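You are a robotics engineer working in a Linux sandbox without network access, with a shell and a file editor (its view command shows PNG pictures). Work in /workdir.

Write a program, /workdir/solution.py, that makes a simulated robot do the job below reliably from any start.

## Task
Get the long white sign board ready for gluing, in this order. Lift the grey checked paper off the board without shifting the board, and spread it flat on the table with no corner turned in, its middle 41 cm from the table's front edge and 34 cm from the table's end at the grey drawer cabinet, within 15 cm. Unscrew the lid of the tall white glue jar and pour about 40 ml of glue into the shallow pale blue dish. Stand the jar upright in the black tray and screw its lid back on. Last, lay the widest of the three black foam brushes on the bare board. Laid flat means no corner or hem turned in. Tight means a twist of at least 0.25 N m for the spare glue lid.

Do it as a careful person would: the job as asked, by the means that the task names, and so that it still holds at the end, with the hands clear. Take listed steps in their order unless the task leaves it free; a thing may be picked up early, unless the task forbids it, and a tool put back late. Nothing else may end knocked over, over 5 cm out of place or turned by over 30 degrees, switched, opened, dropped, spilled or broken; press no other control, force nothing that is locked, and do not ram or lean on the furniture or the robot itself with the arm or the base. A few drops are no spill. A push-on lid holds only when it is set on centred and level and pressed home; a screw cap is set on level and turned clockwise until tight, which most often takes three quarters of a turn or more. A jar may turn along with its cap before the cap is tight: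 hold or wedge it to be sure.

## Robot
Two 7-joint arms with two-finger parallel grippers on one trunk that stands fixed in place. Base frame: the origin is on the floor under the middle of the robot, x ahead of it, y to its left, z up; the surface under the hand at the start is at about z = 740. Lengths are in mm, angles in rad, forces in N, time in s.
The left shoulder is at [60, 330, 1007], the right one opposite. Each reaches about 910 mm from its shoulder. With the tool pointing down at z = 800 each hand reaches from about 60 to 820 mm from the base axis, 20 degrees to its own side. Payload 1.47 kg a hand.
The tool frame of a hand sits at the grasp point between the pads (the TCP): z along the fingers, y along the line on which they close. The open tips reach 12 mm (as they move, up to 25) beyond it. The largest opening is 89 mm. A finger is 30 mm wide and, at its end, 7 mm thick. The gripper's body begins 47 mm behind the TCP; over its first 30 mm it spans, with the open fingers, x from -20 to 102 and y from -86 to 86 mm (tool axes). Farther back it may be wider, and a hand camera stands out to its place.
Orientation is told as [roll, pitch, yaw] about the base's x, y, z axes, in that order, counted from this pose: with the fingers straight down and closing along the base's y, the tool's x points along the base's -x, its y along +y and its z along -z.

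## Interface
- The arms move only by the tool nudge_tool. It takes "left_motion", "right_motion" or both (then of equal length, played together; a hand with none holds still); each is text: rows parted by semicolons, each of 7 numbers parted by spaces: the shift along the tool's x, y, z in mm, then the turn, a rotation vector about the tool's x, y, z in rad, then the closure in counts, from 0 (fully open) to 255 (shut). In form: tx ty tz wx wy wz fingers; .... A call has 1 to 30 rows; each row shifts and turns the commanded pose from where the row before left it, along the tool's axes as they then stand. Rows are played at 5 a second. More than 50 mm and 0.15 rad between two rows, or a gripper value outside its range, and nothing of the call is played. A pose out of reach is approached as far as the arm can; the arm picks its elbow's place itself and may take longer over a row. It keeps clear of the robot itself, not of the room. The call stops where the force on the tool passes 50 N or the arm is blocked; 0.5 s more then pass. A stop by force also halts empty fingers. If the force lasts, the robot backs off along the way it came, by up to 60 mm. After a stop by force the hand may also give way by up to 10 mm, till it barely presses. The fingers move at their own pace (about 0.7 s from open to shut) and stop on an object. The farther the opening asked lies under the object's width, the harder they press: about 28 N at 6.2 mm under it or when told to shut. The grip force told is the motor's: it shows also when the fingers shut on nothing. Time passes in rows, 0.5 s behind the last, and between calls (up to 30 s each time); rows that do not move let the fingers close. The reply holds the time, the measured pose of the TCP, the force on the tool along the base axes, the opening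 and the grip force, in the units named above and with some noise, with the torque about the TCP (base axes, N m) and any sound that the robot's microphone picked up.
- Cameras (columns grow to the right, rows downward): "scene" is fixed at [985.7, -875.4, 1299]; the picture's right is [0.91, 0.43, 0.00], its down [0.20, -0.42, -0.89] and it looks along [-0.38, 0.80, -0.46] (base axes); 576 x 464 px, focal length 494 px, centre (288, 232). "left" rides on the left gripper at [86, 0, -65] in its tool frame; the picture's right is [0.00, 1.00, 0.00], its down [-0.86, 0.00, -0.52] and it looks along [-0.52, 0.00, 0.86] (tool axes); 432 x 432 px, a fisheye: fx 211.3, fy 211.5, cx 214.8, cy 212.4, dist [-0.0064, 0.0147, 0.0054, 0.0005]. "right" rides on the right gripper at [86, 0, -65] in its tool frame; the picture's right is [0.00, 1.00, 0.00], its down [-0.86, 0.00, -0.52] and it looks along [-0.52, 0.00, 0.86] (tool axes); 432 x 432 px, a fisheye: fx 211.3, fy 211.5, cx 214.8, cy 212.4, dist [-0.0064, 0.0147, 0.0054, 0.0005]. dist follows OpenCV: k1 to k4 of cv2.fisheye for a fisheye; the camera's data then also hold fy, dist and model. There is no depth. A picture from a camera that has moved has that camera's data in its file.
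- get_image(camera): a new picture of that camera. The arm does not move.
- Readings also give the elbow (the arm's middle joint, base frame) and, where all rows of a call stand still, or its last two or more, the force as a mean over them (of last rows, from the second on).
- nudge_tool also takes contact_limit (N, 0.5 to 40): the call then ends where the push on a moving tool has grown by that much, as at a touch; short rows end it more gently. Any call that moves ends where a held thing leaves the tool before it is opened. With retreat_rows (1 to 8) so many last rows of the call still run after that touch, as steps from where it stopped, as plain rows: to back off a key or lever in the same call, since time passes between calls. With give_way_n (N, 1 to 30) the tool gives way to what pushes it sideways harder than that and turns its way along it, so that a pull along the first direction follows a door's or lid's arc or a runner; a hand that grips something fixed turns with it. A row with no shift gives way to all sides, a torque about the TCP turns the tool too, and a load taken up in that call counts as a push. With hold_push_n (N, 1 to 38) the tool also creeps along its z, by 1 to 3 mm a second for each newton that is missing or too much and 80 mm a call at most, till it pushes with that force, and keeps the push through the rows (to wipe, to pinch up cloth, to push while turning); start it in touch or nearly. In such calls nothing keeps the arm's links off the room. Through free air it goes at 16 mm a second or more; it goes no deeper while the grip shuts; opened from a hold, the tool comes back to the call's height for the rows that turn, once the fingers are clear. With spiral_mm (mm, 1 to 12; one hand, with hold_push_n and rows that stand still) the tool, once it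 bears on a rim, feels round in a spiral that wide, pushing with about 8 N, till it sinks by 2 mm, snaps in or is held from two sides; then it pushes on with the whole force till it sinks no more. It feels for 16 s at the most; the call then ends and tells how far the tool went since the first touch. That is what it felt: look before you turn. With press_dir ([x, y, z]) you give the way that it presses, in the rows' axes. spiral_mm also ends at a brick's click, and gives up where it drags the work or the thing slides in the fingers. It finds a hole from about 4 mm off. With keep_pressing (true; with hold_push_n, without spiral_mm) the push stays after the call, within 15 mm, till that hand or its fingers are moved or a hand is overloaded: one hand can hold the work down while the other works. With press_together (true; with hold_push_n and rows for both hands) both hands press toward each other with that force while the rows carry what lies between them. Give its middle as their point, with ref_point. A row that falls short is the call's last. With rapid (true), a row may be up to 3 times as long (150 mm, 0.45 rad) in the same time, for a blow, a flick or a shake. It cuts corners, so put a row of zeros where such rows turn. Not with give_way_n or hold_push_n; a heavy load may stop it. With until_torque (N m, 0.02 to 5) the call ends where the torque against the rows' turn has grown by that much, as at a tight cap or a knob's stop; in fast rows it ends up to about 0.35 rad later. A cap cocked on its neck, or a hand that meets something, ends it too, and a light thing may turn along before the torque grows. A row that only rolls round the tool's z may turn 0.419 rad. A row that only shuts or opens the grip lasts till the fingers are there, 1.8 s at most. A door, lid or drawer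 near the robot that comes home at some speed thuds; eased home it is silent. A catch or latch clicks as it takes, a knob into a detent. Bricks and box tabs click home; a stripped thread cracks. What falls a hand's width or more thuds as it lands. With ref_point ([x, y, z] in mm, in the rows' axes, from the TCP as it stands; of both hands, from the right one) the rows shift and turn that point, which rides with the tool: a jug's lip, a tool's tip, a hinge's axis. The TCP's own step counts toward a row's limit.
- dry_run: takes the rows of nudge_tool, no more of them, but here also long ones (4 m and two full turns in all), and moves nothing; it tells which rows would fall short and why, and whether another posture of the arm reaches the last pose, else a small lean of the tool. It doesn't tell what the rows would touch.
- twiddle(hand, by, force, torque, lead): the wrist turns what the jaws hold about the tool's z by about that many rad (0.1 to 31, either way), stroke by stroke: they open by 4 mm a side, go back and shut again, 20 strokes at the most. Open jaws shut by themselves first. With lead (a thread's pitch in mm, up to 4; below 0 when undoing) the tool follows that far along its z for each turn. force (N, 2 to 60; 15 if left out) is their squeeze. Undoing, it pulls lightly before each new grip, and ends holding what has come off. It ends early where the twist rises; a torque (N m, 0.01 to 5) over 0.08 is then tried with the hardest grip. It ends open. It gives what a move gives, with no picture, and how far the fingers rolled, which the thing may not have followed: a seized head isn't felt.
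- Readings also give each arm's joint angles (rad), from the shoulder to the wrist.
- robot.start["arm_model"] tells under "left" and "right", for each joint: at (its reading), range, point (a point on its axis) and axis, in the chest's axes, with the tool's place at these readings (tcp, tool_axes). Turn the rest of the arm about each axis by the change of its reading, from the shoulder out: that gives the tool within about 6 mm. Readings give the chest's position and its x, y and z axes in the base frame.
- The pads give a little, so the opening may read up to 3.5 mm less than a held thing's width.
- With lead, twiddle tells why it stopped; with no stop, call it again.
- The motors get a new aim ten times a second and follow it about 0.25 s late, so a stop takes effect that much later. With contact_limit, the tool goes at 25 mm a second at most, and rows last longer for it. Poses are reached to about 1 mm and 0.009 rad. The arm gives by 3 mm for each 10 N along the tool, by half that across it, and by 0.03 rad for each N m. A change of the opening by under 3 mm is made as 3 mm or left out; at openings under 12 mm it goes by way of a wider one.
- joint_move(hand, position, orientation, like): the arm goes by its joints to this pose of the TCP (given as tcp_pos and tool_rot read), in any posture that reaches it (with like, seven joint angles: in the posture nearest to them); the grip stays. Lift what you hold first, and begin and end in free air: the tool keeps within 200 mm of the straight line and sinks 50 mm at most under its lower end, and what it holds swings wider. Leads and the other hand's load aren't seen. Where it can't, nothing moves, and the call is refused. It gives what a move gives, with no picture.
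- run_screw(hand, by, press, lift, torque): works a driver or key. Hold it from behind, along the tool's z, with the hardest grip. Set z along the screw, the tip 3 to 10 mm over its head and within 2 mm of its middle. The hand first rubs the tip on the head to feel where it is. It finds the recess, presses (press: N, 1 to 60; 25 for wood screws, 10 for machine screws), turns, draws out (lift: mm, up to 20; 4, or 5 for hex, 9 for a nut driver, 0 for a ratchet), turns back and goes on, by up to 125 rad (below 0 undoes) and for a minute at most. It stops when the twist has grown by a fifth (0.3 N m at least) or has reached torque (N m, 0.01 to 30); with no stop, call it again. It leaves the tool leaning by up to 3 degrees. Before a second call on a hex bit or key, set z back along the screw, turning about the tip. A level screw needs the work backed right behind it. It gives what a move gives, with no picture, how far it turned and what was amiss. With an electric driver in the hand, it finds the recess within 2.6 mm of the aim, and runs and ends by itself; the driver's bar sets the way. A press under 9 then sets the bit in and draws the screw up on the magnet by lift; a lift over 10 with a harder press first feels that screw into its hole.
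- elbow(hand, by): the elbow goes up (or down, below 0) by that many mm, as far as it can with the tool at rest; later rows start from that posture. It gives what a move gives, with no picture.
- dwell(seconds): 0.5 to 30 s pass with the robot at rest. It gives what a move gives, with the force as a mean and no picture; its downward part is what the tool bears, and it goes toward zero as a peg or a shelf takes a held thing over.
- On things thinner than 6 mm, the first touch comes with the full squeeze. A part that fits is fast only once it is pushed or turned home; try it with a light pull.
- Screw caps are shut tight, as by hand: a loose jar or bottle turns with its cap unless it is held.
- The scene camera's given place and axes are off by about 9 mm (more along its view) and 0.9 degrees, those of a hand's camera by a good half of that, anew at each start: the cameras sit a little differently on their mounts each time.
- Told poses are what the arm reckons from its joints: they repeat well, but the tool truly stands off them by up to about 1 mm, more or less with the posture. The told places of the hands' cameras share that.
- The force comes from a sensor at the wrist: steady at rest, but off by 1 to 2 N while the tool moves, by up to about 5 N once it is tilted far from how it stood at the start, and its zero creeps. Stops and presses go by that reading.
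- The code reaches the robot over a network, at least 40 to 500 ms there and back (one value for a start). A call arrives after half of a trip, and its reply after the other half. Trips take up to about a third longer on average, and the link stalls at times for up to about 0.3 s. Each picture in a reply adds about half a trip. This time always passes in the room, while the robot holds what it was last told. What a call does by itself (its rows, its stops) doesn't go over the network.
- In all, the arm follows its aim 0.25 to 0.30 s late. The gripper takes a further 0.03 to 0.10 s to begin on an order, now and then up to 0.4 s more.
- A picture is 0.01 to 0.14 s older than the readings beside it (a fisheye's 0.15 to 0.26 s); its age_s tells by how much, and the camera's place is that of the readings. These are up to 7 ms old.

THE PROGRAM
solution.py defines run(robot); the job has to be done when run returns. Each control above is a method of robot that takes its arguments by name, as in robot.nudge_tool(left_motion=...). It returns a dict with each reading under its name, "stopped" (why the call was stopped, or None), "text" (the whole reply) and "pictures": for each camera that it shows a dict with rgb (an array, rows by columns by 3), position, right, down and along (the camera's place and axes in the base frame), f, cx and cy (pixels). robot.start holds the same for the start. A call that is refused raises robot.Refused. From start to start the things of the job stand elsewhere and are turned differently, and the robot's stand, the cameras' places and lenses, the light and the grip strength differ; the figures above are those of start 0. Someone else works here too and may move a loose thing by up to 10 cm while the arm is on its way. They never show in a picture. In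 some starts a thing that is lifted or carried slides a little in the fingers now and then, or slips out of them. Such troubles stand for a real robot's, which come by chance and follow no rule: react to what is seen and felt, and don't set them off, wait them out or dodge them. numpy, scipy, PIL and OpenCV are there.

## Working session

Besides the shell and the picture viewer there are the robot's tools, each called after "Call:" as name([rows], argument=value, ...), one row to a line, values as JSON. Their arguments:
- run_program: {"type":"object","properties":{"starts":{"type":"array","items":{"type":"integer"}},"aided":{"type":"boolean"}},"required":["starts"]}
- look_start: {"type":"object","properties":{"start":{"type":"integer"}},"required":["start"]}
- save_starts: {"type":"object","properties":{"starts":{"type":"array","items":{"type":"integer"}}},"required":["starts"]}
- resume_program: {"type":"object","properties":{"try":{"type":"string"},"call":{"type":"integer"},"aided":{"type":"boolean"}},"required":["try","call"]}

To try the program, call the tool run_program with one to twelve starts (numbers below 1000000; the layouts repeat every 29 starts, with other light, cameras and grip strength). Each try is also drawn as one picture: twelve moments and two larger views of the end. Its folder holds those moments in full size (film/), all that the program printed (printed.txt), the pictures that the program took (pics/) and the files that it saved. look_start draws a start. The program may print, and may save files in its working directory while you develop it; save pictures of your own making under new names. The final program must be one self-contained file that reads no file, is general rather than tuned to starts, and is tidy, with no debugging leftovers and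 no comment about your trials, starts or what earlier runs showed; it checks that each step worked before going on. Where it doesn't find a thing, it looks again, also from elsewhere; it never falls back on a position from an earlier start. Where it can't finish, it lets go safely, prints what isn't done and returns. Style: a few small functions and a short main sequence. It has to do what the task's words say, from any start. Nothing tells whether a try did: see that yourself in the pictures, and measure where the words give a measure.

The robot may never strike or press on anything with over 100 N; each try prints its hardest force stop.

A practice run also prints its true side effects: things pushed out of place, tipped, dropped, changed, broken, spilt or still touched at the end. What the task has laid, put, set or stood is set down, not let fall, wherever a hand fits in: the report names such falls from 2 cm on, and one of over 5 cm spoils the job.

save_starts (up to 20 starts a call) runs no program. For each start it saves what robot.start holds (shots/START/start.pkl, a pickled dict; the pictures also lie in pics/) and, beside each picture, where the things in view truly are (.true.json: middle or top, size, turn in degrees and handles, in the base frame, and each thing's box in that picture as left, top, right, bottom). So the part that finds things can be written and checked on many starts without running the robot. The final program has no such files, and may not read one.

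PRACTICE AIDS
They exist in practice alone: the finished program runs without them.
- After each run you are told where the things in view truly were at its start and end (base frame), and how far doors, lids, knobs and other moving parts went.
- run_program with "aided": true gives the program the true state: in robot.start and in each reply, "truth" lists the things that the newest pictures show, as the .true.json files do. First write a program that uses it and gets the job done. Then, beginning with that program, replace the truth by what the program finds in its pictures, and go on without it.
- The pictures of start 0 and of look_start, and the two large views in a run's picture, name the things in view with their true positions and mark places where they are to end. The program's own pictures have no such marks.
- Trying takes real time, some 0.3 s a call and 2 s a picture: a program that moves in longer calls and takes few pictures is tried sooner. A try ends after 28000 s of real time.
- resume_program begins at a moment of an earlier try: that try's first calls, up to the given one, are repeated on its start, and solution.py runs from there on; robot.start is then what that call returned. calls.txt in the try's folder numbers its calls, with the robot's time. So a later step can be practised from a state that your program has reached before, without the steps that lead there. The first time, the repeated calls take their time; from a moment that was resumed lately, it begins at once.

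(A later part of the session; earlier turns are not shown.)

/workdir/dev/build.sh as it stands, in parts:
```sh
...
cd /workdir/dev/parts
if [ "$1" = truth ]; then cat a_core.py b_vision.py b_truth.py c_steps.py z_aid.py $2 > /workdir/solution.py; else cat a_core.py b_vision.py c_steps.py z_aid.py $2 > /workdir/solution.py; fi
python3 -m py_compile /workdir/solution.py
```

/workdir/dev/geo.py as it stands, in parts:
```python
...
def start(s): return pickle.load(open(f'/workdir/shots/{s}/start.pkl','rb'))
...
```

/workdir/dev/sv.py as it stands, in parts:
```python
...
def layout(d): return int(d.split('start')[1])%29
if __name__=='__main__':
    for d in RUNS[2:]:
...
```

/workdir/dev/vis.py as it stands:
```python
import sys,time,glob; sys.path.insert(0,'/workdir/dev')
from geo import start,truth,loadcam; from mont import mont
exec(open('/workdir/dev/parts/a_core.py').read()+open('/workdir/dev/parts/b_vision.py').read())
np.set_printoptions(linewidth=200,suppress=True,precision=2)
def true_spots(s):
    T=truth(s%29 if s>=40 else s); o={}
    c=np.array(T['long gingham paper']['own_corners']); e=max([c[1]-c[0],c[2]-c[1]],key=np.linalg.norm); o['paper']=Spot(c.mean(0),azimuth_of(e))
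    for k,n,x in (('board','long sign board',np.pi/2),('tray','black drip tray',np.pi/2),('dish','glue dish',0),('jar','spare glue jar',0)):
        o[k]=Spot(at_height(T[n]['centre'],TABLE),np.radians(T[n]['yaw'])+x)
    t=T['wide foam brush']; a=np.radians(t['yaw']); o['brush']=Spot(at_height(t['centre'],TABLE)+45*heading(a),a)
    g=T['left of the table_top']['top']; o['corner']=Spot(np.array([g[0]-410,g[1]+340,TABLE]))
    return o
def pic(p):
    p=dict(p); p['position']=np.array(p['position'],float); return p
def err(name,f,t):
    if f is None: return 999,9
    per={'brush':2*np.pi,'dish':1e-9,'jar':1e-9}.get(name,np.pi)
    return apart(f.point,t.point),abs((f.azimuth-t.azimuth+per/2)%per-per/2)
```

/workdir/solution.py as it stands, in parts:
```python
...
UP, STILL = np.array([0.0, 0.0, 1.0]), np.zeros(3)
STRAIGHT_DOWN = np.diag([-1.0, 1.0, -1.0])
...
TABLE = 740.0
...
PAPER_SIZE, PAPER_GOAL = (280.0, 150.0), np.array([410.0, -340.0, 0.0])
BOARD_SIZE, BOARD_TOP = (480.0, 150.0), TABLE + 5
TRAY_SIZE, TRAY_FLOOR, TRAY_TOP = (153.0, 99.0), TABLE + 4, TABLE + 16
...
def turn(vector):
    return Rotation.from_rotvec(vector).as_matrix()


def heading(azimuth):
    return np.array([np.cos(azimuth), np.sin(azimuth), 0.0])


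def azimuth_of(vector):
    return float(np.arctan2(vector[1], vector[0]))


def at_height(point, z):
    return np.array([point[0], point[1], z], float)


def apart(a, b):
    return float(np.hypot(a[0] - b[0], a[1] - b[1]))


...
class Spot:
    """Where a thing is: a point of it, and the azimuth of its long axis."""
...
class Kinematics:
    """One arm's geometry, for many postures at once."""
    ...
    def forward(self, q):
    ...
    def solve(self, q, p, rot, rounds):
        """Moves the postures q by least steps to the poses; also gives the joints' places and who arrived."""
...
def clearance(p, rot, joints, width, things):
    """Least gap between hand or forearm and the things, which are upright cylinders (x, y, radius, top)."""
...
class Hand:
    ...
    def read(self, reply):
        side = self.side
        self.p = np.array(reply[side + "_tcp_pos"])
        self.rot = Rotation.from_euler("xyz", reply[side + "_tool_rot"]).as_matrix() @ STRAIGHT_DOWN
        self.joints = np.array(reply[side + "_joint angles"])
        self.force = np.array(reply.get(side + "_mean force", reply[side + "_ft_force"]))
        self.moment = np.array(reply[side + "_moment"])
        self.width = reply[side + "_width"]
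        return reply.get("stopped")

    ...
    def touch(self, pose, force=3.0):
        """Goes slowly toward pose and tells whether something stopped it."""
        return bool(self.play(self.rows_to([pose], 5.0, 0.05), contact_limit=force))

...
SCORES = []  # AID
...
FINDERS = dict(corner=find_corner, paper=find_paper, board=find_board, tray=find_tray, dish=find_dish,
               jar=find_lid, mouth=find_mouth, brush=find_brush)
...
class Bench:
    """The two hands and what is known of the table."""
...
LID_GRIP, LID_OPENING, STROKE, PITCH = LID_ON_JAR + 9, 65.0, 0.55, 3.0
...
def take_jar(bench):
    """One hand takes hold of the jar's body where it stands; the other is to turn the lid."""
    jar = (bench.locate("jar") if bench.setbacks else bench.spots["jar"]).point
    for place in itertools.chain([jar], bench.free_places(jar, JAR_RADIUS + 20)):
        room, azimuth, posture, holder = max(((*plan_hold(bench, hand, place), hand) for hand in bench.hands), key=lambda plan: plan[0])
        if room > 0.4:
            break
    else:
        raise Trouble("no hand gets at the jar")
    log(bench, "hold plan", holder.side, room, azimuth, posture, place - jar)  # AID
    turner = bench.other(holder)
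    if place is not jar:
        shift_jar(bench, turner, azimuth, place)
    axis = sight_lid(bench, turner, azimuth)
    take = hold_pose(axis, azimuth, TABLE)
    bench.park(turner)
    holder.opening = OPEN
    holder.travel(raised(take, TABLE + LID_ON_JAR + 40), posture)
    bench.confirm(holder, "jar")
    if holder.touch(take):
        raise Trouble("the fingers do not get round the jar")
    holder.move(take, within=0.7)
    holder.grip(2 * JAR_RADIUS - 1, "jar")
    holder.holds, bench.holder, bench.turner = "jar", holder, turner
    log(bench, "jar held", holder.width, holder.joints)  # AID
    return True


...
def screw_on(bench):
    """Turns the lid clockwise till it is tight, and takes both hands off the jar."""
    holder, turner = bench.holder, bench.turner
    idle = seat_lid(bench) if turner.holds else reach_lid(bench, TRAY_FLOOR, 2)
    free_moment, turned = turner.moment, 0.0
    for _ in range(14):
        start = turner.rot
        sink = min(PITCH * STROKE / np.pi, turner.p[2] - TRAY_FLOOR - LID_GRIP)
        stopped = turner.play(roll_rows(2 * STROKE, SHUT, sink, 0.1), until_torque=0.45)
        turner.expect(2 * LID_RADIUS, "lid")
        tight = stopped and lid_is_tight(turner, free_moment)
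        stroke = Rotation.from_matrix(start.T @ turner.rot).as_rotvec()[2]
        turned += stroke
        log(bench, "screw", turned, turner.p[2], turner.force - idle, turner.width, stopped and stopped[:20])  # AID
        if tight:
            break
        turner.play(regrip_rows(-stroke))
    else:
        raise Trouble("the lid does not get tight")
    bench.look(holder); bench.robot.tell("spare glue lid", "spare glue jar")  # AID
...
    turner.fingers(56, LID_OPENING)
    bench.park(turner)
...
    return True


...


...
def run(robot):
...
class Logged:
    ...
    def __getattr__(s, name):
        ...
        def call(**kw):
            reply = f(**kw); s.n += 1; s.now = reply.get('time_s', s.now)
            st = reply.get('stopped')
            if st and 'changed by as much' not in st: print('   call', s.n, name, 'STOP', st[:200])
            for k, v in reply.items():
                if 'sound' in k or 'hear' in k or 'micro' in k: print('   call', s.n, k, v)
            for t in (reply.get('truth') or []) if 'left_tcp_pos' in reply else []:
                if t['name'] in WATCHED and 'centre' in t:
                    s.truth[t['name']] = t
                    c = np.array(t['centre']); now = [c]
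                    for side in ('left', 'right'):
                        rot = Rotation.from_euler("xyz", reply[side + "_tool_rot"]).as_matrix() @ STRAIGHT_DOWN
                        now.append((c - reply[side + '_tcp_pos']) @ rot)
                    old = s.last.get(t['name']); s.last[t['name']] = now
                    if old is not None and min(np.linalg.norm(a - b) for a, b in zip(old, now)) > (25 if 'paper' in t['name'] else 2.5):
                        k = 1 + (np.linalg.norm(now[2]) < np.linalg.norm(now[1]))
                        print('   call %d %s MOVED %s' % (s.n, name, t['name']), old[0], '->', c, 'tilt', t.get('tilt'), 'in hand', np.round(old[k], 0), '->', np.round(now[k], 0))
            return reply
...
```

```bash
    if not lid_resists(turner, idle, roll_rows(-0.05, SHUT)[:0]):
        raise Trouble("the lid does not hold")
    turner.fingers(56, LID_OPENING)
    bench.park(turner)
    holder.fingers(60, 70, OPEN)
    holder.holds = None
    holder.rise()
    return True


# ---------------------------------------------------------------- carrying the open jar

JAR_TILTS, JAR_KEEPS = (40, 50, 55, 60, 65, 70, 78, 84, 90, 96), (163, 150, 141, 130, 114, 94, 61, 38, 19, 5)


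def pour_options(bench, dish):
    holder = bench.holder
    return [(holder, 0.1 * abs(azimuth - holder.azimuth),
             [raised(holder.pose, CARRY)] + [pour_pose(holder, dish, azimuth, tilt) for tilt in (0, 1.7)])
            for azimuth in hold_azimuths(holder)]


def stand_options(bench, tray):
    holder, options = bench.holder, []
    for azimuth, room in zip(hold_azimuths(holder), lid_rooms(bench, holder, tray, TRAY_FLOOR)):
        stand = hold_pose(tray, azimuth, TRAY_FLOOR)
        if room > 0:
            options.append((holder, 0.05 * abs(azimuth - holder.azimuth) - 2 * room, [raised(holder.pose, CARRY), raised(stand, CARRY), stand]))
    return options


def watch(bench, point, aside, height):
    """The turning hand's camera looks at point past the jar that hangs over it."""
    holder, along = bench.holder, heading(bench.holder.azimuth)
    in_the_way = [[*(holder.p - back * along)[:2], 70, CARRY + 130] for back in (90, 190)]
    in_the_way += [[*(point - holder.sign * side * np.cross(UP, along))[:2], 35, CARRY + 45] for side in (0, 50, 90)]
    options = []
    for offset, twist, up in itertools.product((0, -0.4, 0.4), (-1.8, -1.57, -1.2, 1.2, 1.57, 1.8), (height, height + 40)):
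        azimuth = holder.azimuth + aside + offset
        rot = pointing(azimuth + twist)
        pose = at_height(point, TABLE + up) + 0.68 * up * heading(azimuth) - rot @ CAMERA_MOUNT, rot
        options.append((bench.turner, abs(offset) + up / 100 + 0.3 * abs(twist), [pose]))
    bench.go(options, bench.things(jar=False) + in_the_way, 2 * LID_RADIUS)


def bring_jar(bench, name, options):
    """Carries the jar over the dish or the tray and has the other hand see that this is still there."""
    holder, point = bench.holder, bench.spots[name].point
    bench.park(bench.turner)
    path = rank(options(bench, point), bench.things(jar=False), 2 * JAR_RADIUS, from_here=True)[0][1]
    holder.move(*path[:2], step=14, swing=0.07)
    holder.expect(2 * JAR_RADIUS - 1, "jar")
    for aside, height in ((0, 190), (0.9, 280), (-0.9, 280)):
        watch(bench, point, aside, height)
        seen = bench.glance(bench.turner, name)
        if seen and not aside and apart(seen.point, point) < 20:
            return seen.point
        if seen:
            raise Trouble("the %s has been moved" % name)
    bench.survey(name)
    raise Trouble("the %s has been moved" % name)


def pour(bench):
    """Tips the jar by small steps till the puddle shows how much has run, then by the angle that gives the rest."""
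    holder, dish = bench.holder, bring_jar(bench, "dish", pour_options)
    azimuth = holder.azimuth

    def tip(degrees, seconds):
        holder.move(pour_pose(holder, dish, azimuth, np.radians(degrees)), swing=0.06)
        bench.robot.dwell(seconds=seconds)
        ml = glue_in_dish(bench.look(bench.turner), dish)
        log(bench, "puddle", degrees, ml, SCORES[-1] if ml else "")  # AID
        return ml

    try:
        for bench.tilted in np.arange(max(bench.tilted, 45), JAR_TILTS[-1], 3):
            poured = tip(bench.tilted, 0.8)
            if poured > 1 and (poured := tip(bench.tilted, 2.5)) > 7:
                break
        else:
            raise Trouble("no glue shows in the dish")
        keep = np.interp(bench.tilted, JAR_TILTS, JAR_KEEPS) - max(GLUE_ML - poured, 0)
        bench.tilted = np.interp(keep, JAR_KEEPS[::-1], JAR_TILTS[::-1])
        tip(bench.tilted, 5)
        if tip(45, 2) < 22:
            raise Trouble("there is too little glue in the dish")
    finally:
        holder.move(pour_pose(holder, dish, azimuth, 0), swing=0.1)
    return True


def stand_jar(bench):
    """Sets the jar down in the tray, lets it find its feet and grips it anew."""
    holder, tray = bench.holder, bring_jar(bench, "tray", stand_options)
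    stand = hold_pose(tray, holder.azimuth, TRAY_FLOOR)
    bench.turner.rise()
    holder.move(raised(stand, CARRY), above(stand, 25), step=8)
    if not holder.touch(above(stand, -8), 2):
        raise Trouble("the jar does not come to stand")
    log(bench, "stood", holder.p - stand[0], holder.joints)  # AID
    holder.fingers(58, 62, 66)
    holder.move(stand, within=0.7)
    holder.grip(2 * JAR_RADIUS - 1, "jar")
    bench.spots["jar"] = Spot(tray)
    return True


# ---------------------------------------------------------------- brush

BRUSH_OPENING, HANDLE, BRUSH_ENDS = 36.0, 10.0, (-100.0, 65.0)


def brush_pose(neck, azimuth, surface, flip, lean, sway=0.0):
    """The fingers round a lying brush's handle, a little behind its neck."""
    rot = turn(sway * heading(azimuth)) @ pointing(azimuth + flip, lean)
    return at_height(neck, surface + 2) - 25 * heading(azimuth) - rot @ [-15 * np.sign(lean), 0, 25], rot


def on_board(point, board, margin=0.0):
    return np.all(np.abs(turn(-board.azimuth * UP) @ (point - board.point))[:2] < np.array(BOARD_SIZE) / 2 - margin)


def move_brush(bench):
    """Takes the brush by its handle and lays it along the board, unless it lies there."""
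    board, brush = bench.locate("board", 400), bench.locate("brush")
    if all(on_board(brush.point + end * heading(brush.azimuth), board) for end in BRUSH_ENDS):
        return True
    options, carry, surface = [], TABLE + 160, BOARD_TOP if on_board(brush.point, board) else TABLE
    for hand, flip, lean, way, along, sway in itertools.product(
            bench.hands, (0, np.pi), (0, 0.3, 0.55), (0, np.pi), (-120, -60, 0, 60, 120), (0, -0.3, 0.3)):
        take = brush_pose(brush.point, brush.azimuth, surface, flip, lean)
        lay = brush_pose(board.point + (along + 18) * heading(board.azimuth + way), board.azimuth + way, BOARD_TOP, flip, lean, sway)
        if max(apart(pose[0], hand.arm.shoulder) for pose in (take, lay)) < 860:
            middle = at_height((take[0] + lay[0]) / 2, carry), pointing(azimuth_of(lay[0] - hand.arm.shoulder), lean)
            options.append((hand, lean + 2 * abs(sway) + abs(along) / 500,
                            [raised(take, carry), take, raised(take, carry), middle, raised(lay, carry), lay]))
    hand, (_, take, lift, middle, over, lay) = bench.go(options, bench.things(), BRUSH_OPENING)
    log(bench, "brush plan", hand.side, take[0], take[1][:, 2], lay[0], lay[1][:, 2])  # AID
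    take = take[0] + bench.confirm(hand, "brush").point - brush.point, take[1]
    hand.opening = BRUSH_OPENING
    hand.move(above(take, 20))
    hand.touch(take)
    hand.grip(HANDLE, "brush")
    hand.holds = "brush"
    hand.move(lift, step=12)
    hand.move(middle, over, above(lay, 20), step=20)
    hand.expect(HANDLE, "brush")
    hand.touch(above(lay, -8), 2)
    log(bench, "brush down", hand.width, hand.p - lay[0])  # AID
    hand.fingers(14, 18, 22, 22)
    hand.holds = None
    hand.move(above(lay, 40), step=10)
    bench.spots["brush"] = Spot(at_height(lay[0], TABLE))


# ---------------------------------------------------------------- the job

def look_round(bench):
    bench.survey("corner", "paper", "tray", "dish", "jar", "brush")
    return True


def insist(bench, step, tries=6):
    """Repeats a step till it reports that its work is done."""
    bench.setbacks, reason = 0, "it does not stay in place"
    for _ in range(tries):
        try:
            if step(bench):
                return
        except (Trouble, bench.robot.Refused) as trouble:
            log(bench, "TROUBLE " + step.__name__, str(trouble)[:200])  # AID
            bench.setbacks, reason = bench.setbacks + 1, str(trouble)
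            for hand in bench.hands:
                if hand.holds in ("paper", "brush", "shut jar"):
                    set_down(bench, hand)
    raise Trouble(reason)


def set_down(bench, hand):
    """Lowers what the hand still holds onto the bare table, and lets go."""
    standing = hand.holds == "jar" and hand.p[2] < TRAY_FLOOR + HOLD_HEIGHT + 3
    if hand.holds and hand.width > 0.7 and not standing:
        place = next(bench.free_places(hand.p, 40), hand.p)
        hand.move((at_height(place, hand.p[2]), hand.rot), step=14)
        hand.touch(raised(hand.pose, TABLE + 20), 2)
    hand.fingers(*np.linspace(hand.width, min(hand.width + 30, OPEN), 4))
    hand.holds = None


def let_go(bench):
    """Leaves both hands empty and clear of the table."""
    for hand in sorted(bench.hands, key=lambda hand: hand.holds == "jar"):
        try:
            if hand.holds or hand.opening == SHUT:
                set_down(bench, hand)
            bench.park(hand)
        except (Trouble, bench.robot.Refused) as trouble:
            print("The %s hand is not clear: %s" % (hand.side, trouble))


STEPS = ((look_round, "find the things"), (move_paper, "spread the paper on the table"), (take_jar, "hold the jar"),
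         (unscrew, "unscrew the lid"), (pour, "pour the glue"), (stand_jar, "stand the jar in the tray"),
         (screw_on, "screw the lid on"), (move_brush, "lay the brush on the board"))


def run(robot):
    robot = Logged(robot)  # AID
    bench = Bench(robot)
    for index, (step, _) in enumerate(STEPS):
        if step.__name__ in SKIP: bench.spots.setdefault("board", bench.spots["paper"]); continue  # AID
        try:
            insist(bench, step)
        except Trouble as trouble:
            print("Not done (%s): %s." % (trouble, ", ".join(words for _, words in STEPS[index:])))
            break
    let_go(bench)
E
python3 - <<'E'
s=open('/workdir/dev/parts/z_aid.py').read()
s=s.replace("    def __getattr__","""    def miss(s, name, spot):
        if spot is None: return name + ':NONE'
        t = s.truth.get(dict(paper=WATCHED[0], board=WATCHED[1], jar=WATCHED[3], mouth=WATCHED[2], dish=WATCHED[4], tray=WATCHED[5], brush=WATCHED[6]).get(name))
        if t is None: return '%s@(%.0f %.0f)' % (name, *spot.point[:2])
        c = np.array(t['centre']) + (45 * heading(np.radians(t['yaw'])) if name == 'brush' else 0)
        return '%s(%+.1f %+.1f)' % (name, *(spot.point - c)[:2])
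    def __getattr__""")
s=s.replace("if 'left_tcp_pos' in reply else []:","if 'left_tcp_pos' in reply else []:")
open('/workdir/dev/parts/z_aid.py','w').write(s)
E
bash dev/build.sh dev; wc -l solution.py
```

```text
1221 solution.py
```

```bash
cd /workdir; cat > dev/fake.py <<'E'
import sys,time,io,contextlib; sys.path.insert(0,'/workdir/dev')
from geo import start,truth
import vis
exec(open('/workdir/solution.py').read())
np.set_printoptions(linewidth=200,suppress=True,precision=2)
class Refused(Exception): pass
CLUT=[(643,-439,75,36),(737,-430,40,119),(818,-412,55,115),(1025,155,42,92),(910,-440,48,45)]
class Fake:
    Refused=Refused
    def __init__(s,n,rng=None):
        s.start=start(n); s.W={k:Spot(v.point.copy(),v.azimuth) for k,v in vis.true_spots(n).items()}; s.W['mouth']=s.W['jar']
        off=s.W['corner'].point-[225,510,740]; s.clut=np.array([[x+off[0],y+off[1],r,740+h] for x,y,r,h in CLUT])
        s.A={k:Kinematics(s.start,k) for k in('left','right')}; s.q={k:np.array(s.start[k+'_joint angles']) for k in s.A}
        s.w={k:89. for k in s.A}; s.held={k:None for k in s.A}; s.t=0; s.lid=6.2; s.lidoff=False; s.tilt=0; s.mz=0; s.gap=99; s.fz=0; s.rng=rng; s.moved=set(); s.calls=0
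    def fk(s,k):
        p,r,j,_=s.A[k].forward(s.q[k][None]); return p[0],r[0],j
    def reply(s,stopped=None):
        o={'stopped':stopped,'time_s':s.t}; s.calls+=1
        for k in s.A:
            p,r,_=s.fk(k); o.update({k+'_tcp_pos':p,k+'_tool_rot':Rotation.from_matrix(r@STRAIGHT_DOWN).as_euler('xyz'),k+'_joint angles':s.q[k],k+'_width':s.w[k],
                k+'_ft_force':[0,0,-4. if s.held[k]=='lid' and s.lid>0 else 0],k+'_moment':[0,0,0.5 if s.held[k]=='lid' and s.lid>=6.2 else 0]})
        return o
    def mover(s,k,p):
        if s.rng is None: return
        for name in ('jar','brush','dish','tray'):
            need={'dish':s.held[k]=='jar' and s.lidoff and s.tilt<0.5,'tray':s.held[k]=='jar' and s.tilt>1}.get(name,not any(s.held.values()) and s.tilt==0 if name=='jar' else s.tilt>1 and not any(s.held.values()))
            if name not in s.moved and need and apart(p,s.W[name].point)<200 and p[2]<1000:
                s.moved.add(name)
                if s.rng.random()<0.5:
                    for _ in range(30):
                        c=s.W[name].point+s.rng.uniform(40,100)*heading(s.rng.uniform(0,6.3)); R=dict(jar=30,brush=70,dish=53,tray=80)
                        if c[0]>s.W['corner'].point[0]+R[name]*.7 and all(apart(c,s.W[o].point)>R[name]+R[o] for o in R if o!=name) and all(apart(c,t)>t[2]+R[name] for t in s.clut) and not on_board(c,s.W['board'],-R[name]):
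                            print('   ** moved',name,s.W[name].point,c); s.W[name].point=c; break
    def nudge_tool(s,left_motion=None,right_motion=None,**o):
        k='left' if left_motion else 'right'; p,r,_=s.fk(k); s.t+=0.8
        for row in (left_motion or right_motion).split(';'):
            v=np.array(row.split(),float); assert np.linalg.norm(v[:3])<=50 and np.linalg.norm(v[3:6])<=(0.419 if abs(v[3])+abs(v[4])<1e-6 else 0.15),v
            s.t+=0.2; p2,r2=p+r@v[:3],r@turn(v[3:6]); h=s.held[k]; stop=None
            floor={'jar':(744 if apart(p2,s.W['tray'].point)<60 else 740)+59,'shut':740+LID_GRIP,'lid':744+LID_GRIP+3 if s.lidoff and apart(p2,s.W['jar'].point)<9 else 0}.get(h,740+24*-r2[2,2])
            if 'contact_limit' in o and p2[2]<floor and v[:3]@r.T@UP<0: p2[2]=floor; stop='changed by as much'
            p,r=p2,r2; q,j,ok=s.A[k].solve(s.q[k][None],p[None],r[None],12); s.q[k]=q[0]
            s.gap=min(s.gap,clearance(p[None],r[None],j,s.w[k],s.clut)[0]); s.mover(k,p)
            w=np.interp(v[6],[0,50,100,150,200,230,255],[88.8,72,54.1,36.8,18.9,9.9,0])
            if h=='lid' and not s.lidoff:
                s.lid+=v[5]
                if s.lid>=6.2: s.lid=6.2; stop='torque' if 'until_torque' in o else None
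                if s.lid<=0 and p[2]>740+LID_GRIP+15: s.lidoff=True; s.lid=0
            if h=='lid' and not s.lidoff and apart(p,s.W['jar'].point)>12 or h=='lid' and s.lid>5 and p[2]>744+LID_GRIP+12: s.held[k]=h='shut'
            if h=='jar': s.tilt=max(s.tilt,np.arccos(np.clip(r[2,0]/.985,-1,1))); s.W['jar'].point=at_height(p+10*heading(azimuth_of(r[:,2])),740)
            if h=='shut': s.W['jar'].point=at_height(p,740)
            if h in('paper','brush'): s.W[h].point=at_height(p+r@s.rel[0],740); s.W[h].azimuth=azimuth_of(r@s.rel[1])
            size={'jar':55,'lid':50,'shut':50,'paper':1.6,'brush':10}
            if h and w>size[h]:
                if h=='lid' and s.lidoff and apart(p,s.W['jar'].point)<9: s.lidoff=False
                s.held[k]=h=None
            if not h:
                c='jar' if apart(p,s.W['jar'].point)<20 and r[2,2]>-.3 and p[2]<820 else 'lid' if apart(p,s.W['jar'].point)<8 and p[2]<865 else 'brush' if apart(p,s.W['brush'].point)<50 and p[2]<790 else 'paper' if apart(p,s.W['paper'].point)<160 and p[2]<790 else None
                if c and w<size[c]:
                    s.held[k]=h=c
                    if c in s.W: s.rel=((s.W[c].point-p)@r,heading(s.W[c].azimuth)@r)
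            s.w[k]=size[h] if h else w
            if stop: return s.reply(stop)
        return s.reply()
    def joint_move(s,hand,position,orientation,like):
        r=Rotation.from_euler('xyz',orientation).as_matrix()@STRAIGHT_DOWN; q,j,ok=s.A[hand].solve(np.array([like]),np.array([position]),r[None],40)
        if not ok[0]: raise Refused('no way')
        s.q[hand]=q[0]; s.t+=3; s.mover(hand,np.array(position)); return s.reply()
    def dwell(s,seconds): s.t+=seconds; return s.reply()
def setup(F):
    for name in FINDERS: FINDERS[name]=(lambda name:lambda pics,near=None:(SCORES.append(1),Spot(F.W[name].point.copy(),F.W[name].azimuth))[1])(name)
    Bench.look=lambda b,h:None
    globals()['glue_in_dish']=lambda p,d:max(0,100-np.interp(np.degrees(F.tilt),JAR_TILTS,JAR_KEEPS))
    def free(b,near,gap):
        def box(p,sp,size): return np.linalg.norm((np.abs((turn(-sp.azimuth*UP)@(p-sp.point))[:2])-np.array(size)/2).clip(0))
        for radius,az in itertools.product((50,90,130,180),np.arange(12)*np.pi/6):
            p=at_height(near,TABLE)+radius*heading(az); W=F.W
            if min(box(p,W['tray'],TRAY_SIZE),box(p,W['paper'],PAPER_SIZE),box(p,W['board'],BOARD_SIZE),box(p,W['brush'],(200,50)),apart(p,W['dish'].point)-53,p[0]-W['corner'].point[0],*[apart(p,c)-c[2] for c in F.clut])>gap: yield p
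    Bench.free_places=free
if __name__=='__main__':
    seed=int(sys.argv[1]); ns=[int(a) for a in sys.argv[2:]] or range(29)
    for n in ns:
        F=Fake(n,np.random.default_rng(seed*100+n) if seed else None); setup(F); t0=time.time(); buf=io.StringIO()
        with contextlib.redirect_stdout(buf): run(F)
        L=buf.getvalue().splitlines()
        if len(ns)==1: print('\n'.join(L))
        print(n,'t%.0f calls %d cpu%.0f gap%.0f'%(F.t,F.calls,time.time()-t0,F.gap),*[l.split(None,2)[2][:150] for l in L if any(w in l for w in('TROUBLE','hold plan','** moved'))],*[l for l in L if 'Not done' in l or 'not clear' in l],sep=' | ',flush=True)
E
cd dev; OMP_NUM_THREADS=1 python3 fake.py 0 0 2>&1 | tail -70 | cut -c1-170
```

```text
  18.0 #6 survey [1 1 1 1 1 1] corner@(225 510) paper@(736 -118) tray@(342 -48) dish@(480 -60) jar@(439 -299) brush@(465 -467)
  24.0 #8 glance right paper@(736 -118) 1
  28.6 #10 glance right paper@(736 -118) 1
  38.6 #14 paper lifted right 1.6 [ 0.  0. -1.]
  60.2 #21 glance left paper@(635 170) 1
  60.2 #21 hold plan left 0.6 -1.3 [ 1.36  0.52 -0.46  1.82  2.55  0.71 -2.5 ] [0. 0. 0.]
  66.2 #23 glance right jar@(439 -299) 1
  69.0 #24 glance right jar@(439 -299) 1
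  69.0 #24 calibrated [0. 0. 0.] jar@(439 -299)
  76.6 #27 glance left jar@(439 -299) 1
  83.6 #30 jar held 55 [ 1.3   0.89 -0.41  1.77  2.77  0.99 -2.66]
  86.6 #31 glance right jar@(439 -299) 1
  96.4 #36 pull 50 [ 0.  0. -4.] 851.53
 100.4 #37 pull 50 [ 0.  0. -4.] 852.05
 104.4 #38 pull 50 [ 0.  0. -4.] 852.57
 108.4 #39 pull 50 [ 0.  0. -4.] 853.1
 112.4 #40 pull 50 [ 0.  0. -4.] 853.62
 116.4 #41 pull 50 [0 0 0] 854.15
 132.4 #47 glance right dish@(480 -60) 1
 136.8 #49 puddle 45 0 
 138.6 #51 puddle 48 0 
 140.4 #53 puddle 51 0 
 142.2 #55 puddle 54 0 
 144.0 #57 puddle 57 0 
 145.8 #59 puddle 60 0 
 147.6 #61 puddle 63 0 
 149.4 #63 puddle 66 0 
 151.2 #65 puddle 69 2.02 1
 154.7 #67 puddle 69 2.02 1
 156.5 #69 puddle 72 14.27 1
 160.0 #71 puddle 72 14.27 1
 166.2 #73 puddle 78.26 39.99 1
 171.0 #75 puddle 45 39.99 1
 185.6 #81 glance right tray@(342 -48) 1
 191.2 #84 stood [ 0. -0.  0.] [ 1.22  0.46 -0.54  2.71  2.54  1.5  -2.93]
 198.6 #88 glance right mouth@(342 -48) 1
 202.4 #90 lid set [ 0. -0.  0.] 50
      true spare glue lid None None None None
      true spare glue jar None None None None
 211.2 #95 screw 1.1 854.47 [ 0.  0. -4.] 50 None
 216.6 #97 screw 2.2 853.94 [ 0.  0. -4.] 50 None
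 222.0 #99 screw 3.3 853.42 [ 0.  0. -4.] 50 None
 227.4 #101 screw 4.4 852.89 [ 0.  0. -4.] 50 None
 232.8 #103 screw 5.5 852.36 [ 0.  0. -4.] 50 None
   call 105 nudge_tool STOP torque
      twist [0.  0.  0.5]
 238.8 #106 screw 6.26 852.12 [ 0.  0. -4.] 50 torque
      true spare glue lid None None None None
      true spare glue jar None None None None
 257.0 #115 glance right board@(822 -104) 1
 261.2 #117 glance right brush@(465 -467) 1
 267.0 #120 brush plan right [ 441.02 -474.82  767.  ] [ 0.  0. -1.] [ 696.93 -126.05  772.  ] [ 0.  0. -1.]
 267.0 #120 glance right brush@(465 -467) 1
 284.0 #126 brush down 10 [-0.  0. -8.]
 292.8 #130 glance right board@(822 -104) 1
 297.0 #132 glance right brush@(722 -122) 1
0 | t301 calls 134 cpu5 gap45 | hold plan left 0.6 -1.3 [ 1.36  0.52 -0.46  1.82  2.55  0.71 -2.5 ] [0. 0. 0.]
```

```bash
cd /workdir; ls; ls dev dev/parts; wc -l dev/parts/*.py solution.py; cat dev/build.sh
```

```text
__pycache__
dev
pics
runs
shots
solution.py
start0
v
dev:
build.sh
dishv.py
e1.py
e10.py
e2.py
e3.py
e4.py
e5.py
e6.py
e7.py
e8.py
e9.py
fake.py
geo.py
jarcurve.py
k.py
k2.py
k3.py
k4.py
lay.py
lib0.py
light.py
mont.py
o.py
parts
parts_v1
parts_v2
summ.py
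sv.py
t1.py
t2.py
t3.py
t4.py
t5.py
vis.py

dev/parts:
a_core.py
b_truth.py
b_vision.py
c_steps.py
model0.py
x_pour.py
z_aid.py
   308 dev/parts/a_core.py
    40 dev/parts/b_truth.py
   278 dev/parts/b_vision.py
   596 dev/parts/c_steps.py
     2 dev/parts/model0.py
    13 dev/parts/x_pour.py
    39 dev/parts/z_aid.py
  1221 solution.py
  2497 total
#!/bin/bash
cd /workdir/dev/parts
if [ "$1" = truth ]; then cat a_core.py b_vision.py b_truth.py c_steps.py z_aid.py $2 > /workdir/solution.py; else cat a_core.py b_vision.py c_steps.py z_aid.py $2 > /workdir/solution.py; fi
python3 -m py_compile /workdir/solution.py
```

```bash
cd /workdir; cat dev/parts/a_core.py
```

```text
"""Gets the sign board ready for gluing: paper off, glue poured, jar shut in the tray, brush on the board.

Lengths are in mm, angles in rad. A pose is a pair (position of the TCP, matrix of the tool's axes).
"""
import itertools
from dataclasses import dataclass

import cv2
import numpy as np
from scipy import ndimage
from scipy.optimize import least_squares, minimize
from scipy.spatial.transform import Rotation

UP, STILL = np.array([0.0, 0.0, 1.0]), np.zeros(3)
STRAIGHT_DOWN = np.diag([-1.0, 1.0, -1.0])
CAMERA_MOUNT = np.array([86.0, 0.0, -65.0])
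OPEN, SHUT = 89.0, 0.0

TABLE = 740.0
TRAVEL = TABLE + 230
PAPER_SIZE, PAPER_GOAL = (280.0, 150.0), np.array([410.0, -340.0, 0.0])
BOARD_SIZE, BOARD_TOP = (480.0, 150.0), TABLE + 5
TRAY_SIZE, TRAY_FLOOR, TRAY_TOP = (153.0, 99.0), TABLE + 4, TABLE + 16
DISH_RADIUS, DISH_TOP = 52.5, TABLE + 33
JAR_RADIUS, JAR_HEIGHT, MOUTH_RADIUS = 28.0, 96.0, 20.3
LID_RADIUS, LID_ON_JAR = 25.2, 99.0
GLUE_ML = 40.0


class Trouble(Exception):
    """A step did not go as planned."""


# ---------------------------------------------------------------- geometry

def turn(vector):
    return Rotation.from_rotvec(vector).as_matrix()


def heading(azimuth):
    return np.array([np.cos(azimuth), np.sin(azimuth), 0.0])


def azimuth_of(vector):
    return float(np.arctan2(vector[1], vector[0]))


def at_height(point, z):
    return np.array([point[0], point[1], z], float)


def apart(a, b):
    return float(np.hypot(a[0] - b[0], a[1] - b[1]))


def pointing(azimuth, lean=0.0):
    """Tool axes with the camera toward azimuth and the fingers leaning that way from straight down."""
    return turn(UP * (azimuth + np.pi)) @ turn([0.0, lean, 0.0]) @ STRAIGHT_DOWN


def raised(pose, z):
    return at_height(pose[0], z), pose[1]


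def above(pose, height):
    return pose[0] + height * UP, pose[1]


@dataclass
class Spot:
    """Where a thing is: a point of it, and the azimuth of its long axis."""
    point: np.ndarray
    azimuth: float = 0.0


# ---------------------------------------------------------------- planning

class Kinematics:
    """One arm's geometry, for many postures at once."""

    def __init__(self, start, side):
        model, chest = start["arm_model"][side], np.array(start["chest position"])
        self.zero = np.array(model["at"])
        self.low, self.high = np.array(model["range"]).T
        self.low[3] = max(self.low[3], 0.35)
        self.points = np.array(model["point"]) + chest
        self.axes = np.array(model["axis"])
        self.axes /= np.linalg.norm(self.axes, axis=1, keepdims=True)
        self.tcp, self.tool = np.array(model["tcp"]) + chest, np.array(model["tool_axes"]).T
        self.shoulder = self.points[1]

    def forward(self, q):
        rot, shift, points, axes = np.tile(np.eye(3), (len(q), 1, 1)), 0.0, [], []
        for point, axis, angle in zip(self.points, self.axes, (q - self.zero).T):
            points.append(rot @ point + shift)
            axes.append(rot @ axis)
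            rot = rot @ turn(angle[:, None] * axis)
            shift = points[-1] - rot @ point
        return rot @ self.tcp + shift, rot @ self.tool, np.stack(points, 1), np.stack(axes, 1)

    def margins(self, q):
        return np.minimum(q - self.low, self.high - q)

    def solve(self, q, p, rot, rounds):
        """Moves the postures q by least steps to the poses; also gives the joints' places and who arrived."""
        for _ in range(rounds):
            tcp, tool, points, axes = self.forward(q)
            error = np.hstack([(p - tcp) / 300, Rotation.from_matrix(rot @ tool.transpose(0, 2, 1)).as_rotvec()])
            jac = np.concatenate([np.cross(axes, tcp[:, None] - points) / 300, axes], 2)
            eased = jac * (self.margins(q) / 0.15).clip(0.1, 1)[..., None]
            step = (eased @ np.linalg.solve(jac.transpose(0, 2, 1) @ eased + 1e-3 * np.eye(6), error[..., None]))[..., 0]
            q = np.clip(q + step / np.maximum(1, np.abs(step).max(1, keepdims=True) / 0.5), self.low, self.high)
        return q, points, np.linalg.norm(error, axis=1) < 0.01

    def seeds(self, p, level):
        """Postures to start the search from, for a level or a downward tool at p."""
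        swing = azimuth_of(p - self.shoulder) * -np.sign(self.shoulder[1])
        if level:
            return [[swing + a, 0.8, b, 2.1, 1.5, 1.3, -2.6] for a, b in ((-1.4, 0.9), (-0.9, 0.4), (-0.5, 0), (0.2, -0.5))]
        return [[swing, 0.3, 0, 1.6, 0, 1.2, roll] for roll in (-2, 0, 2)]

    def overhead(self, pose):
        """The pose lifted into the free air over the table, and drawn in as far as the arm's reach demands."""
        p, rot = raised(pose, max(pose[0][2], TRAVEL))
        wrist = p - 323 * rot[:, 2] - self.shoulder
        excess = np.hypot(*wrist[:2]) - np.sqrt(680 ** 2 - wrist[2] ** 2)
        return p - max(excess, 0) * heading(azimuth_of(wrist)), rot


def hand_balls(width):
    """The hand as balls (x, y, z, radius) in the tool's frame; the first six are the fingers."""
    links = ((5, 10, 15), (8, -18, 17), (20, -52, 22))
    fingers = [[0, way * (width / 2 + out), z, radius] for way in (-1, 1) for out, z, radius in links]
    return np.array(fingers + [[0, 0, -80, 45], [-20, 0, -100, 38], [0, 0, -140, 45], [0, 0, -195, 45],
                               [0, 0, -250, 48], [88, 0, -70, 30]], float)


def clearance(p, rot, joints, width, things):
    """Least gap between hand or forearm and the things, which are upright cylinders (x, y, radius, top)."""
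    balls = hand_balls(width)
    forearm = [joints[:, 5] + (joints[:, 3] - joints[:, 5]) * k for k in (0, 0.2, 0.4)]
    centres = np.concatenate([p[:, None] + balls[:, :3] @ rot.transpose(0, 2, 1), np.stack(forearm, 1)], 1)
    across = np.linalg.norm(centres[:, :, None, :2] - things[:, :2], axis=3) - things[:, 2]
    over = centres[:, :, None, 2] - things[:, 3]
    gaps = np.hypot(across.clip(0), over.clip(0)).min(2) - np.append(balls[:, 3], [55] * 3)
    return np.minimum(gaps.min(1), joints[:, 5, 2] - TABLE - 70)


def rehearse(arm, paths, things, width, posture=None):
    """Follows each path (a list of poses) as the arm would, from posture or else from the best one overhead.

    Gives for each path how much room it leaves (1 is ample, 0 none) and the posture to start from.
    """
    if posture is None:
        paths = [[arm.overhead(path[0])] + path for path in paths]
    starts = [arm.seeds(path[0][0], path[0][1][2, 2] > -0.3) if posture is None else [posture] for path in paths]
    owner = np.array([i for i, seeds in enumerate(starts) for _ in seeds])
    p, rot = (np.array([[pose[k] for pose in path] for path in paths])[owner] for k in (0, 1))
    columns = [[arm.shoulder[0], side * arm.shoulder[1], 65, arm.shoulder[2] + 40] for side in (1, -1)]
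    things = np.array(columns + list(things))

    def advance(q, p, rot, rounds):
        q, joints, arrived = arm.solve(q, p, rot, rounds)
        limits = 0.1 + arm.margins(q).min(1) / 0.33
        elbow = (joints[:, 3, 2] - arm.shoulder[2]) / 50
        room = np.minimum.reduce([limits, elbow, clearance(p, rot, joints, width, things) / 15])
        return q, np.where(arrived, room, -9.0).clip(max=1)

    first, room = advance(np.array([seed for seeds in starts for seed in seeds], float), p[:, 0], rot[:, 0], 30)
    q = first
    for k in range(1, p.shape[1]):
        swing = Rotation.from_matrix(rot[:, k] @ rot[:, k - 1].transpose(0, 2, 1)).as_rotvec()
        shift = p[:, k] - p[:, k - 1]
        steps = int(max(np.abs(shift).max() / 60, np.abs(swing).max() / 0.3)) + 1
        for part in np.arange(1, steps + 1) / steps:
            q, here = advance(q, p[:, k - 1] + shift * part, turn(swing * part) @ rot[:, k - 1], 4)
            room = np.minimum(room, here)
    merit = room - 0.05 * np.abs(first[:, 2])
    best = [np.flatnonzero(owner == i)[merit[owner == i].argmax()] for i in range(len(paths))]
    return room[best], first[best]


def rank(options, things, width, from_here=False):
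    """Sorts the options (hand, cost, path) that have room, cheap and roomy ones first, as (hand, path, posture)."""
    rated = []
    for hand in dict.fromkeys(option[0] for option in options):
        own = [option for option in options if option[0] is hand]
        paths = [[hand.pose] * from_here + path for _, _, path in own]
        rooms, postures = rehearse(hand.arm, paths, things, width, hand.joints if from_here else None)
        rated += [(cost - room - 2 * min(room, 0.4), hand, path, q) for (_, cost, path), room, q in zip(own, rooms, postures) if room > 0]
    if not rated:
        raise Trouble("no arm has a clear way there")
    return [entry[1:] for entry in sorted(rated, key=lambda entry: entry[0])]


# ---------------------------------------------------------------- one hand

LOAD_BALLS = {"jar": [[-45, 0, 18, 30], [-15, 0, 13, 30], [15, 0, 8, 30]], "lid": [[0, 0, 17, 26]]}


class Hand:
    """Moves one hand by poses in the base frame and keeps its latest readings."""

    def __init__(self, robot, side):
        self.robot, self.side = robot, side
        self.sign = 1 if side == "left" else -1
        self.arm = Kinematics(robot.start, side)
        self.opening, self.holds = OPEN, None
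        self.camera_error = np.zeros(3)
        self.read(robot.start)

    def read(self, reply):
        side = self.side
        self.p = np.array(reply[side + "_tcp_pos"])
        self.rot = Rotation.from_euler("xyz", reply[side + "_tool_rot"]).as_matrix() @ STRAIGHT_DOWN
        self.joints = np.array(reply[side + "_joint angles"])
        self.force = np.array(reply.get(side + "_mean force", reply[side + "_ft_force"]))
        self.moment = np.array(reply[side + "_moment"])
        self.width = reply[side + "_width"]
        return reply.get("stopped")

    @property
    def pose(self):
        return self.p, self.rot

    @property
    def azimuth(self):
        """Where a level hand points."""
        return azimuth_of(self.rot[:, 2])

    def balls(self, count=None):
        """The hand, or its first count balls, and its load, as (centre, radius) in the base frame."""
        own = [*hand_balls(self.width)[:count], *LOAD_BALLS.get(self.holds, [])]
        return [(self.p + self.rot @ ball[:3], ball[3] + 4) for ball in own]

    def play(self, rows, **options):
        """Plays rows (shift, turn, opening) and gives the reason if they were stopped."""
        for first in range(0, len(rows), 30):
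            text = "; ".join("%.3f %.3f %.3f %.5f %.5f %.5f " % (*shift, *swing) + "%.0f" % np.interp(
                opening, [0, 9.9, 18.9, 36.8, 54.1, 72, 88.8], [255, 230, 200, 150, 100, 50, 0])
                for shift, swing, opening in rows[first:first + 30])
            self.opening = rows[first:first + 30][-1][2]
            stopped = self.read(self.robot.nudge_tool(**{self.side + "_motion": text}, **options))
            if stopped:
                return stopped
        return None

    def rows_to(self, poses, step, swing):
        p, rot, rows = self.p, self.rot, []
        for goal, goal_rot in poses:
            spin = Rotation.from_matrix(rot.T @ goal_rot).as_rotvec()
            count = int(max(np.linalg.norm(goal - p) / step, np.linalg.norm(spin) / swing)) + 1
            rows += [((rot @ turn(spin * k / count)).T @ (goal - p) / count, spin / count, self.opening) for k in range(count)]
            p, rot = goal, goal_rot
        return rows

    def move(self, *poses, step=30.0, swing=0.12, within=2.5):
        """Goes straight from pose to pose and makes sure of the last one."""
        for _ in range(3):
            stopped = self.play(self.rows_to(poses, step, swing))
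            if stopped:
                raise Trouble(stopped)
            poses = poses[-1:]
            miss = np.linalg.norm(poses[0][0] - self.p)
            if miss < within and Rotation.from_matrix(self.rot.T @ poses[0][1]).magnitude() < 0.02:
                return
        if miss > within + 5:
            raise Trouble("the %s hand fell short" % self.side)

    def touch(self, pose, force=3.0):
        """Goes slowly toward pose and tells whether something stopped it."""
        return bool(self.play(self.rows_to([pose], 5.0, 0.05), contact_limit=force))

    def rise(self):
        """Goes up into the free air over the table."""
        if self.p[2] < TRAVEL - 25:
            self.move(raised(self.pose, max(self.p[2], TABLE + 135)), self.arm.overhead(self.pose), step=25, within=20)

    def travel(self, pose, posture):
        """Goes through the free air to pose, by the joints."""
        self.rise()
        p, rot = self.arm.overhead(pose)
        orientation = Rotation.from_matrix(rot @ STRAIGHT_DOWN).as_euler("xyz")
        stopped = self.read(self.robot.joint_move(hand=self.side, position=p.tolist(), orientation=orientation.tolist(),
                                                  like=posture.tolist()))
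        if stopped:
            raise Trouble(stopped)
        if np.linalg.norm(pose[0] - self.p) > 2.5:
            self.move(pose)

    def fingers(self, *openings, **options):
        """Takes the fingers through these openings, one a row, with the tool at rest."""
        return self.play([(STILL, STILL, opening) for opening in openings], **options)

    def grip(self, width, what):
        """Shuts the fingers gently on a thing of that width, and lets go again if it is not there."""
        self.fingers(width + 8, width + 4, width, width - 4, SHUT, SHUT)
        self.expect(width, what)

    def expect(self, width, what):
        if abs(self.width - width) > 4:
            self.holds = None
            self.fingers(*[min(width + 25, OPEN)] * 2)
            raise Trouble("the %s is not between the fingers" % what)

    def feel(self):
        self.fingers(*[self.opening] * 3)
        return self.force
```

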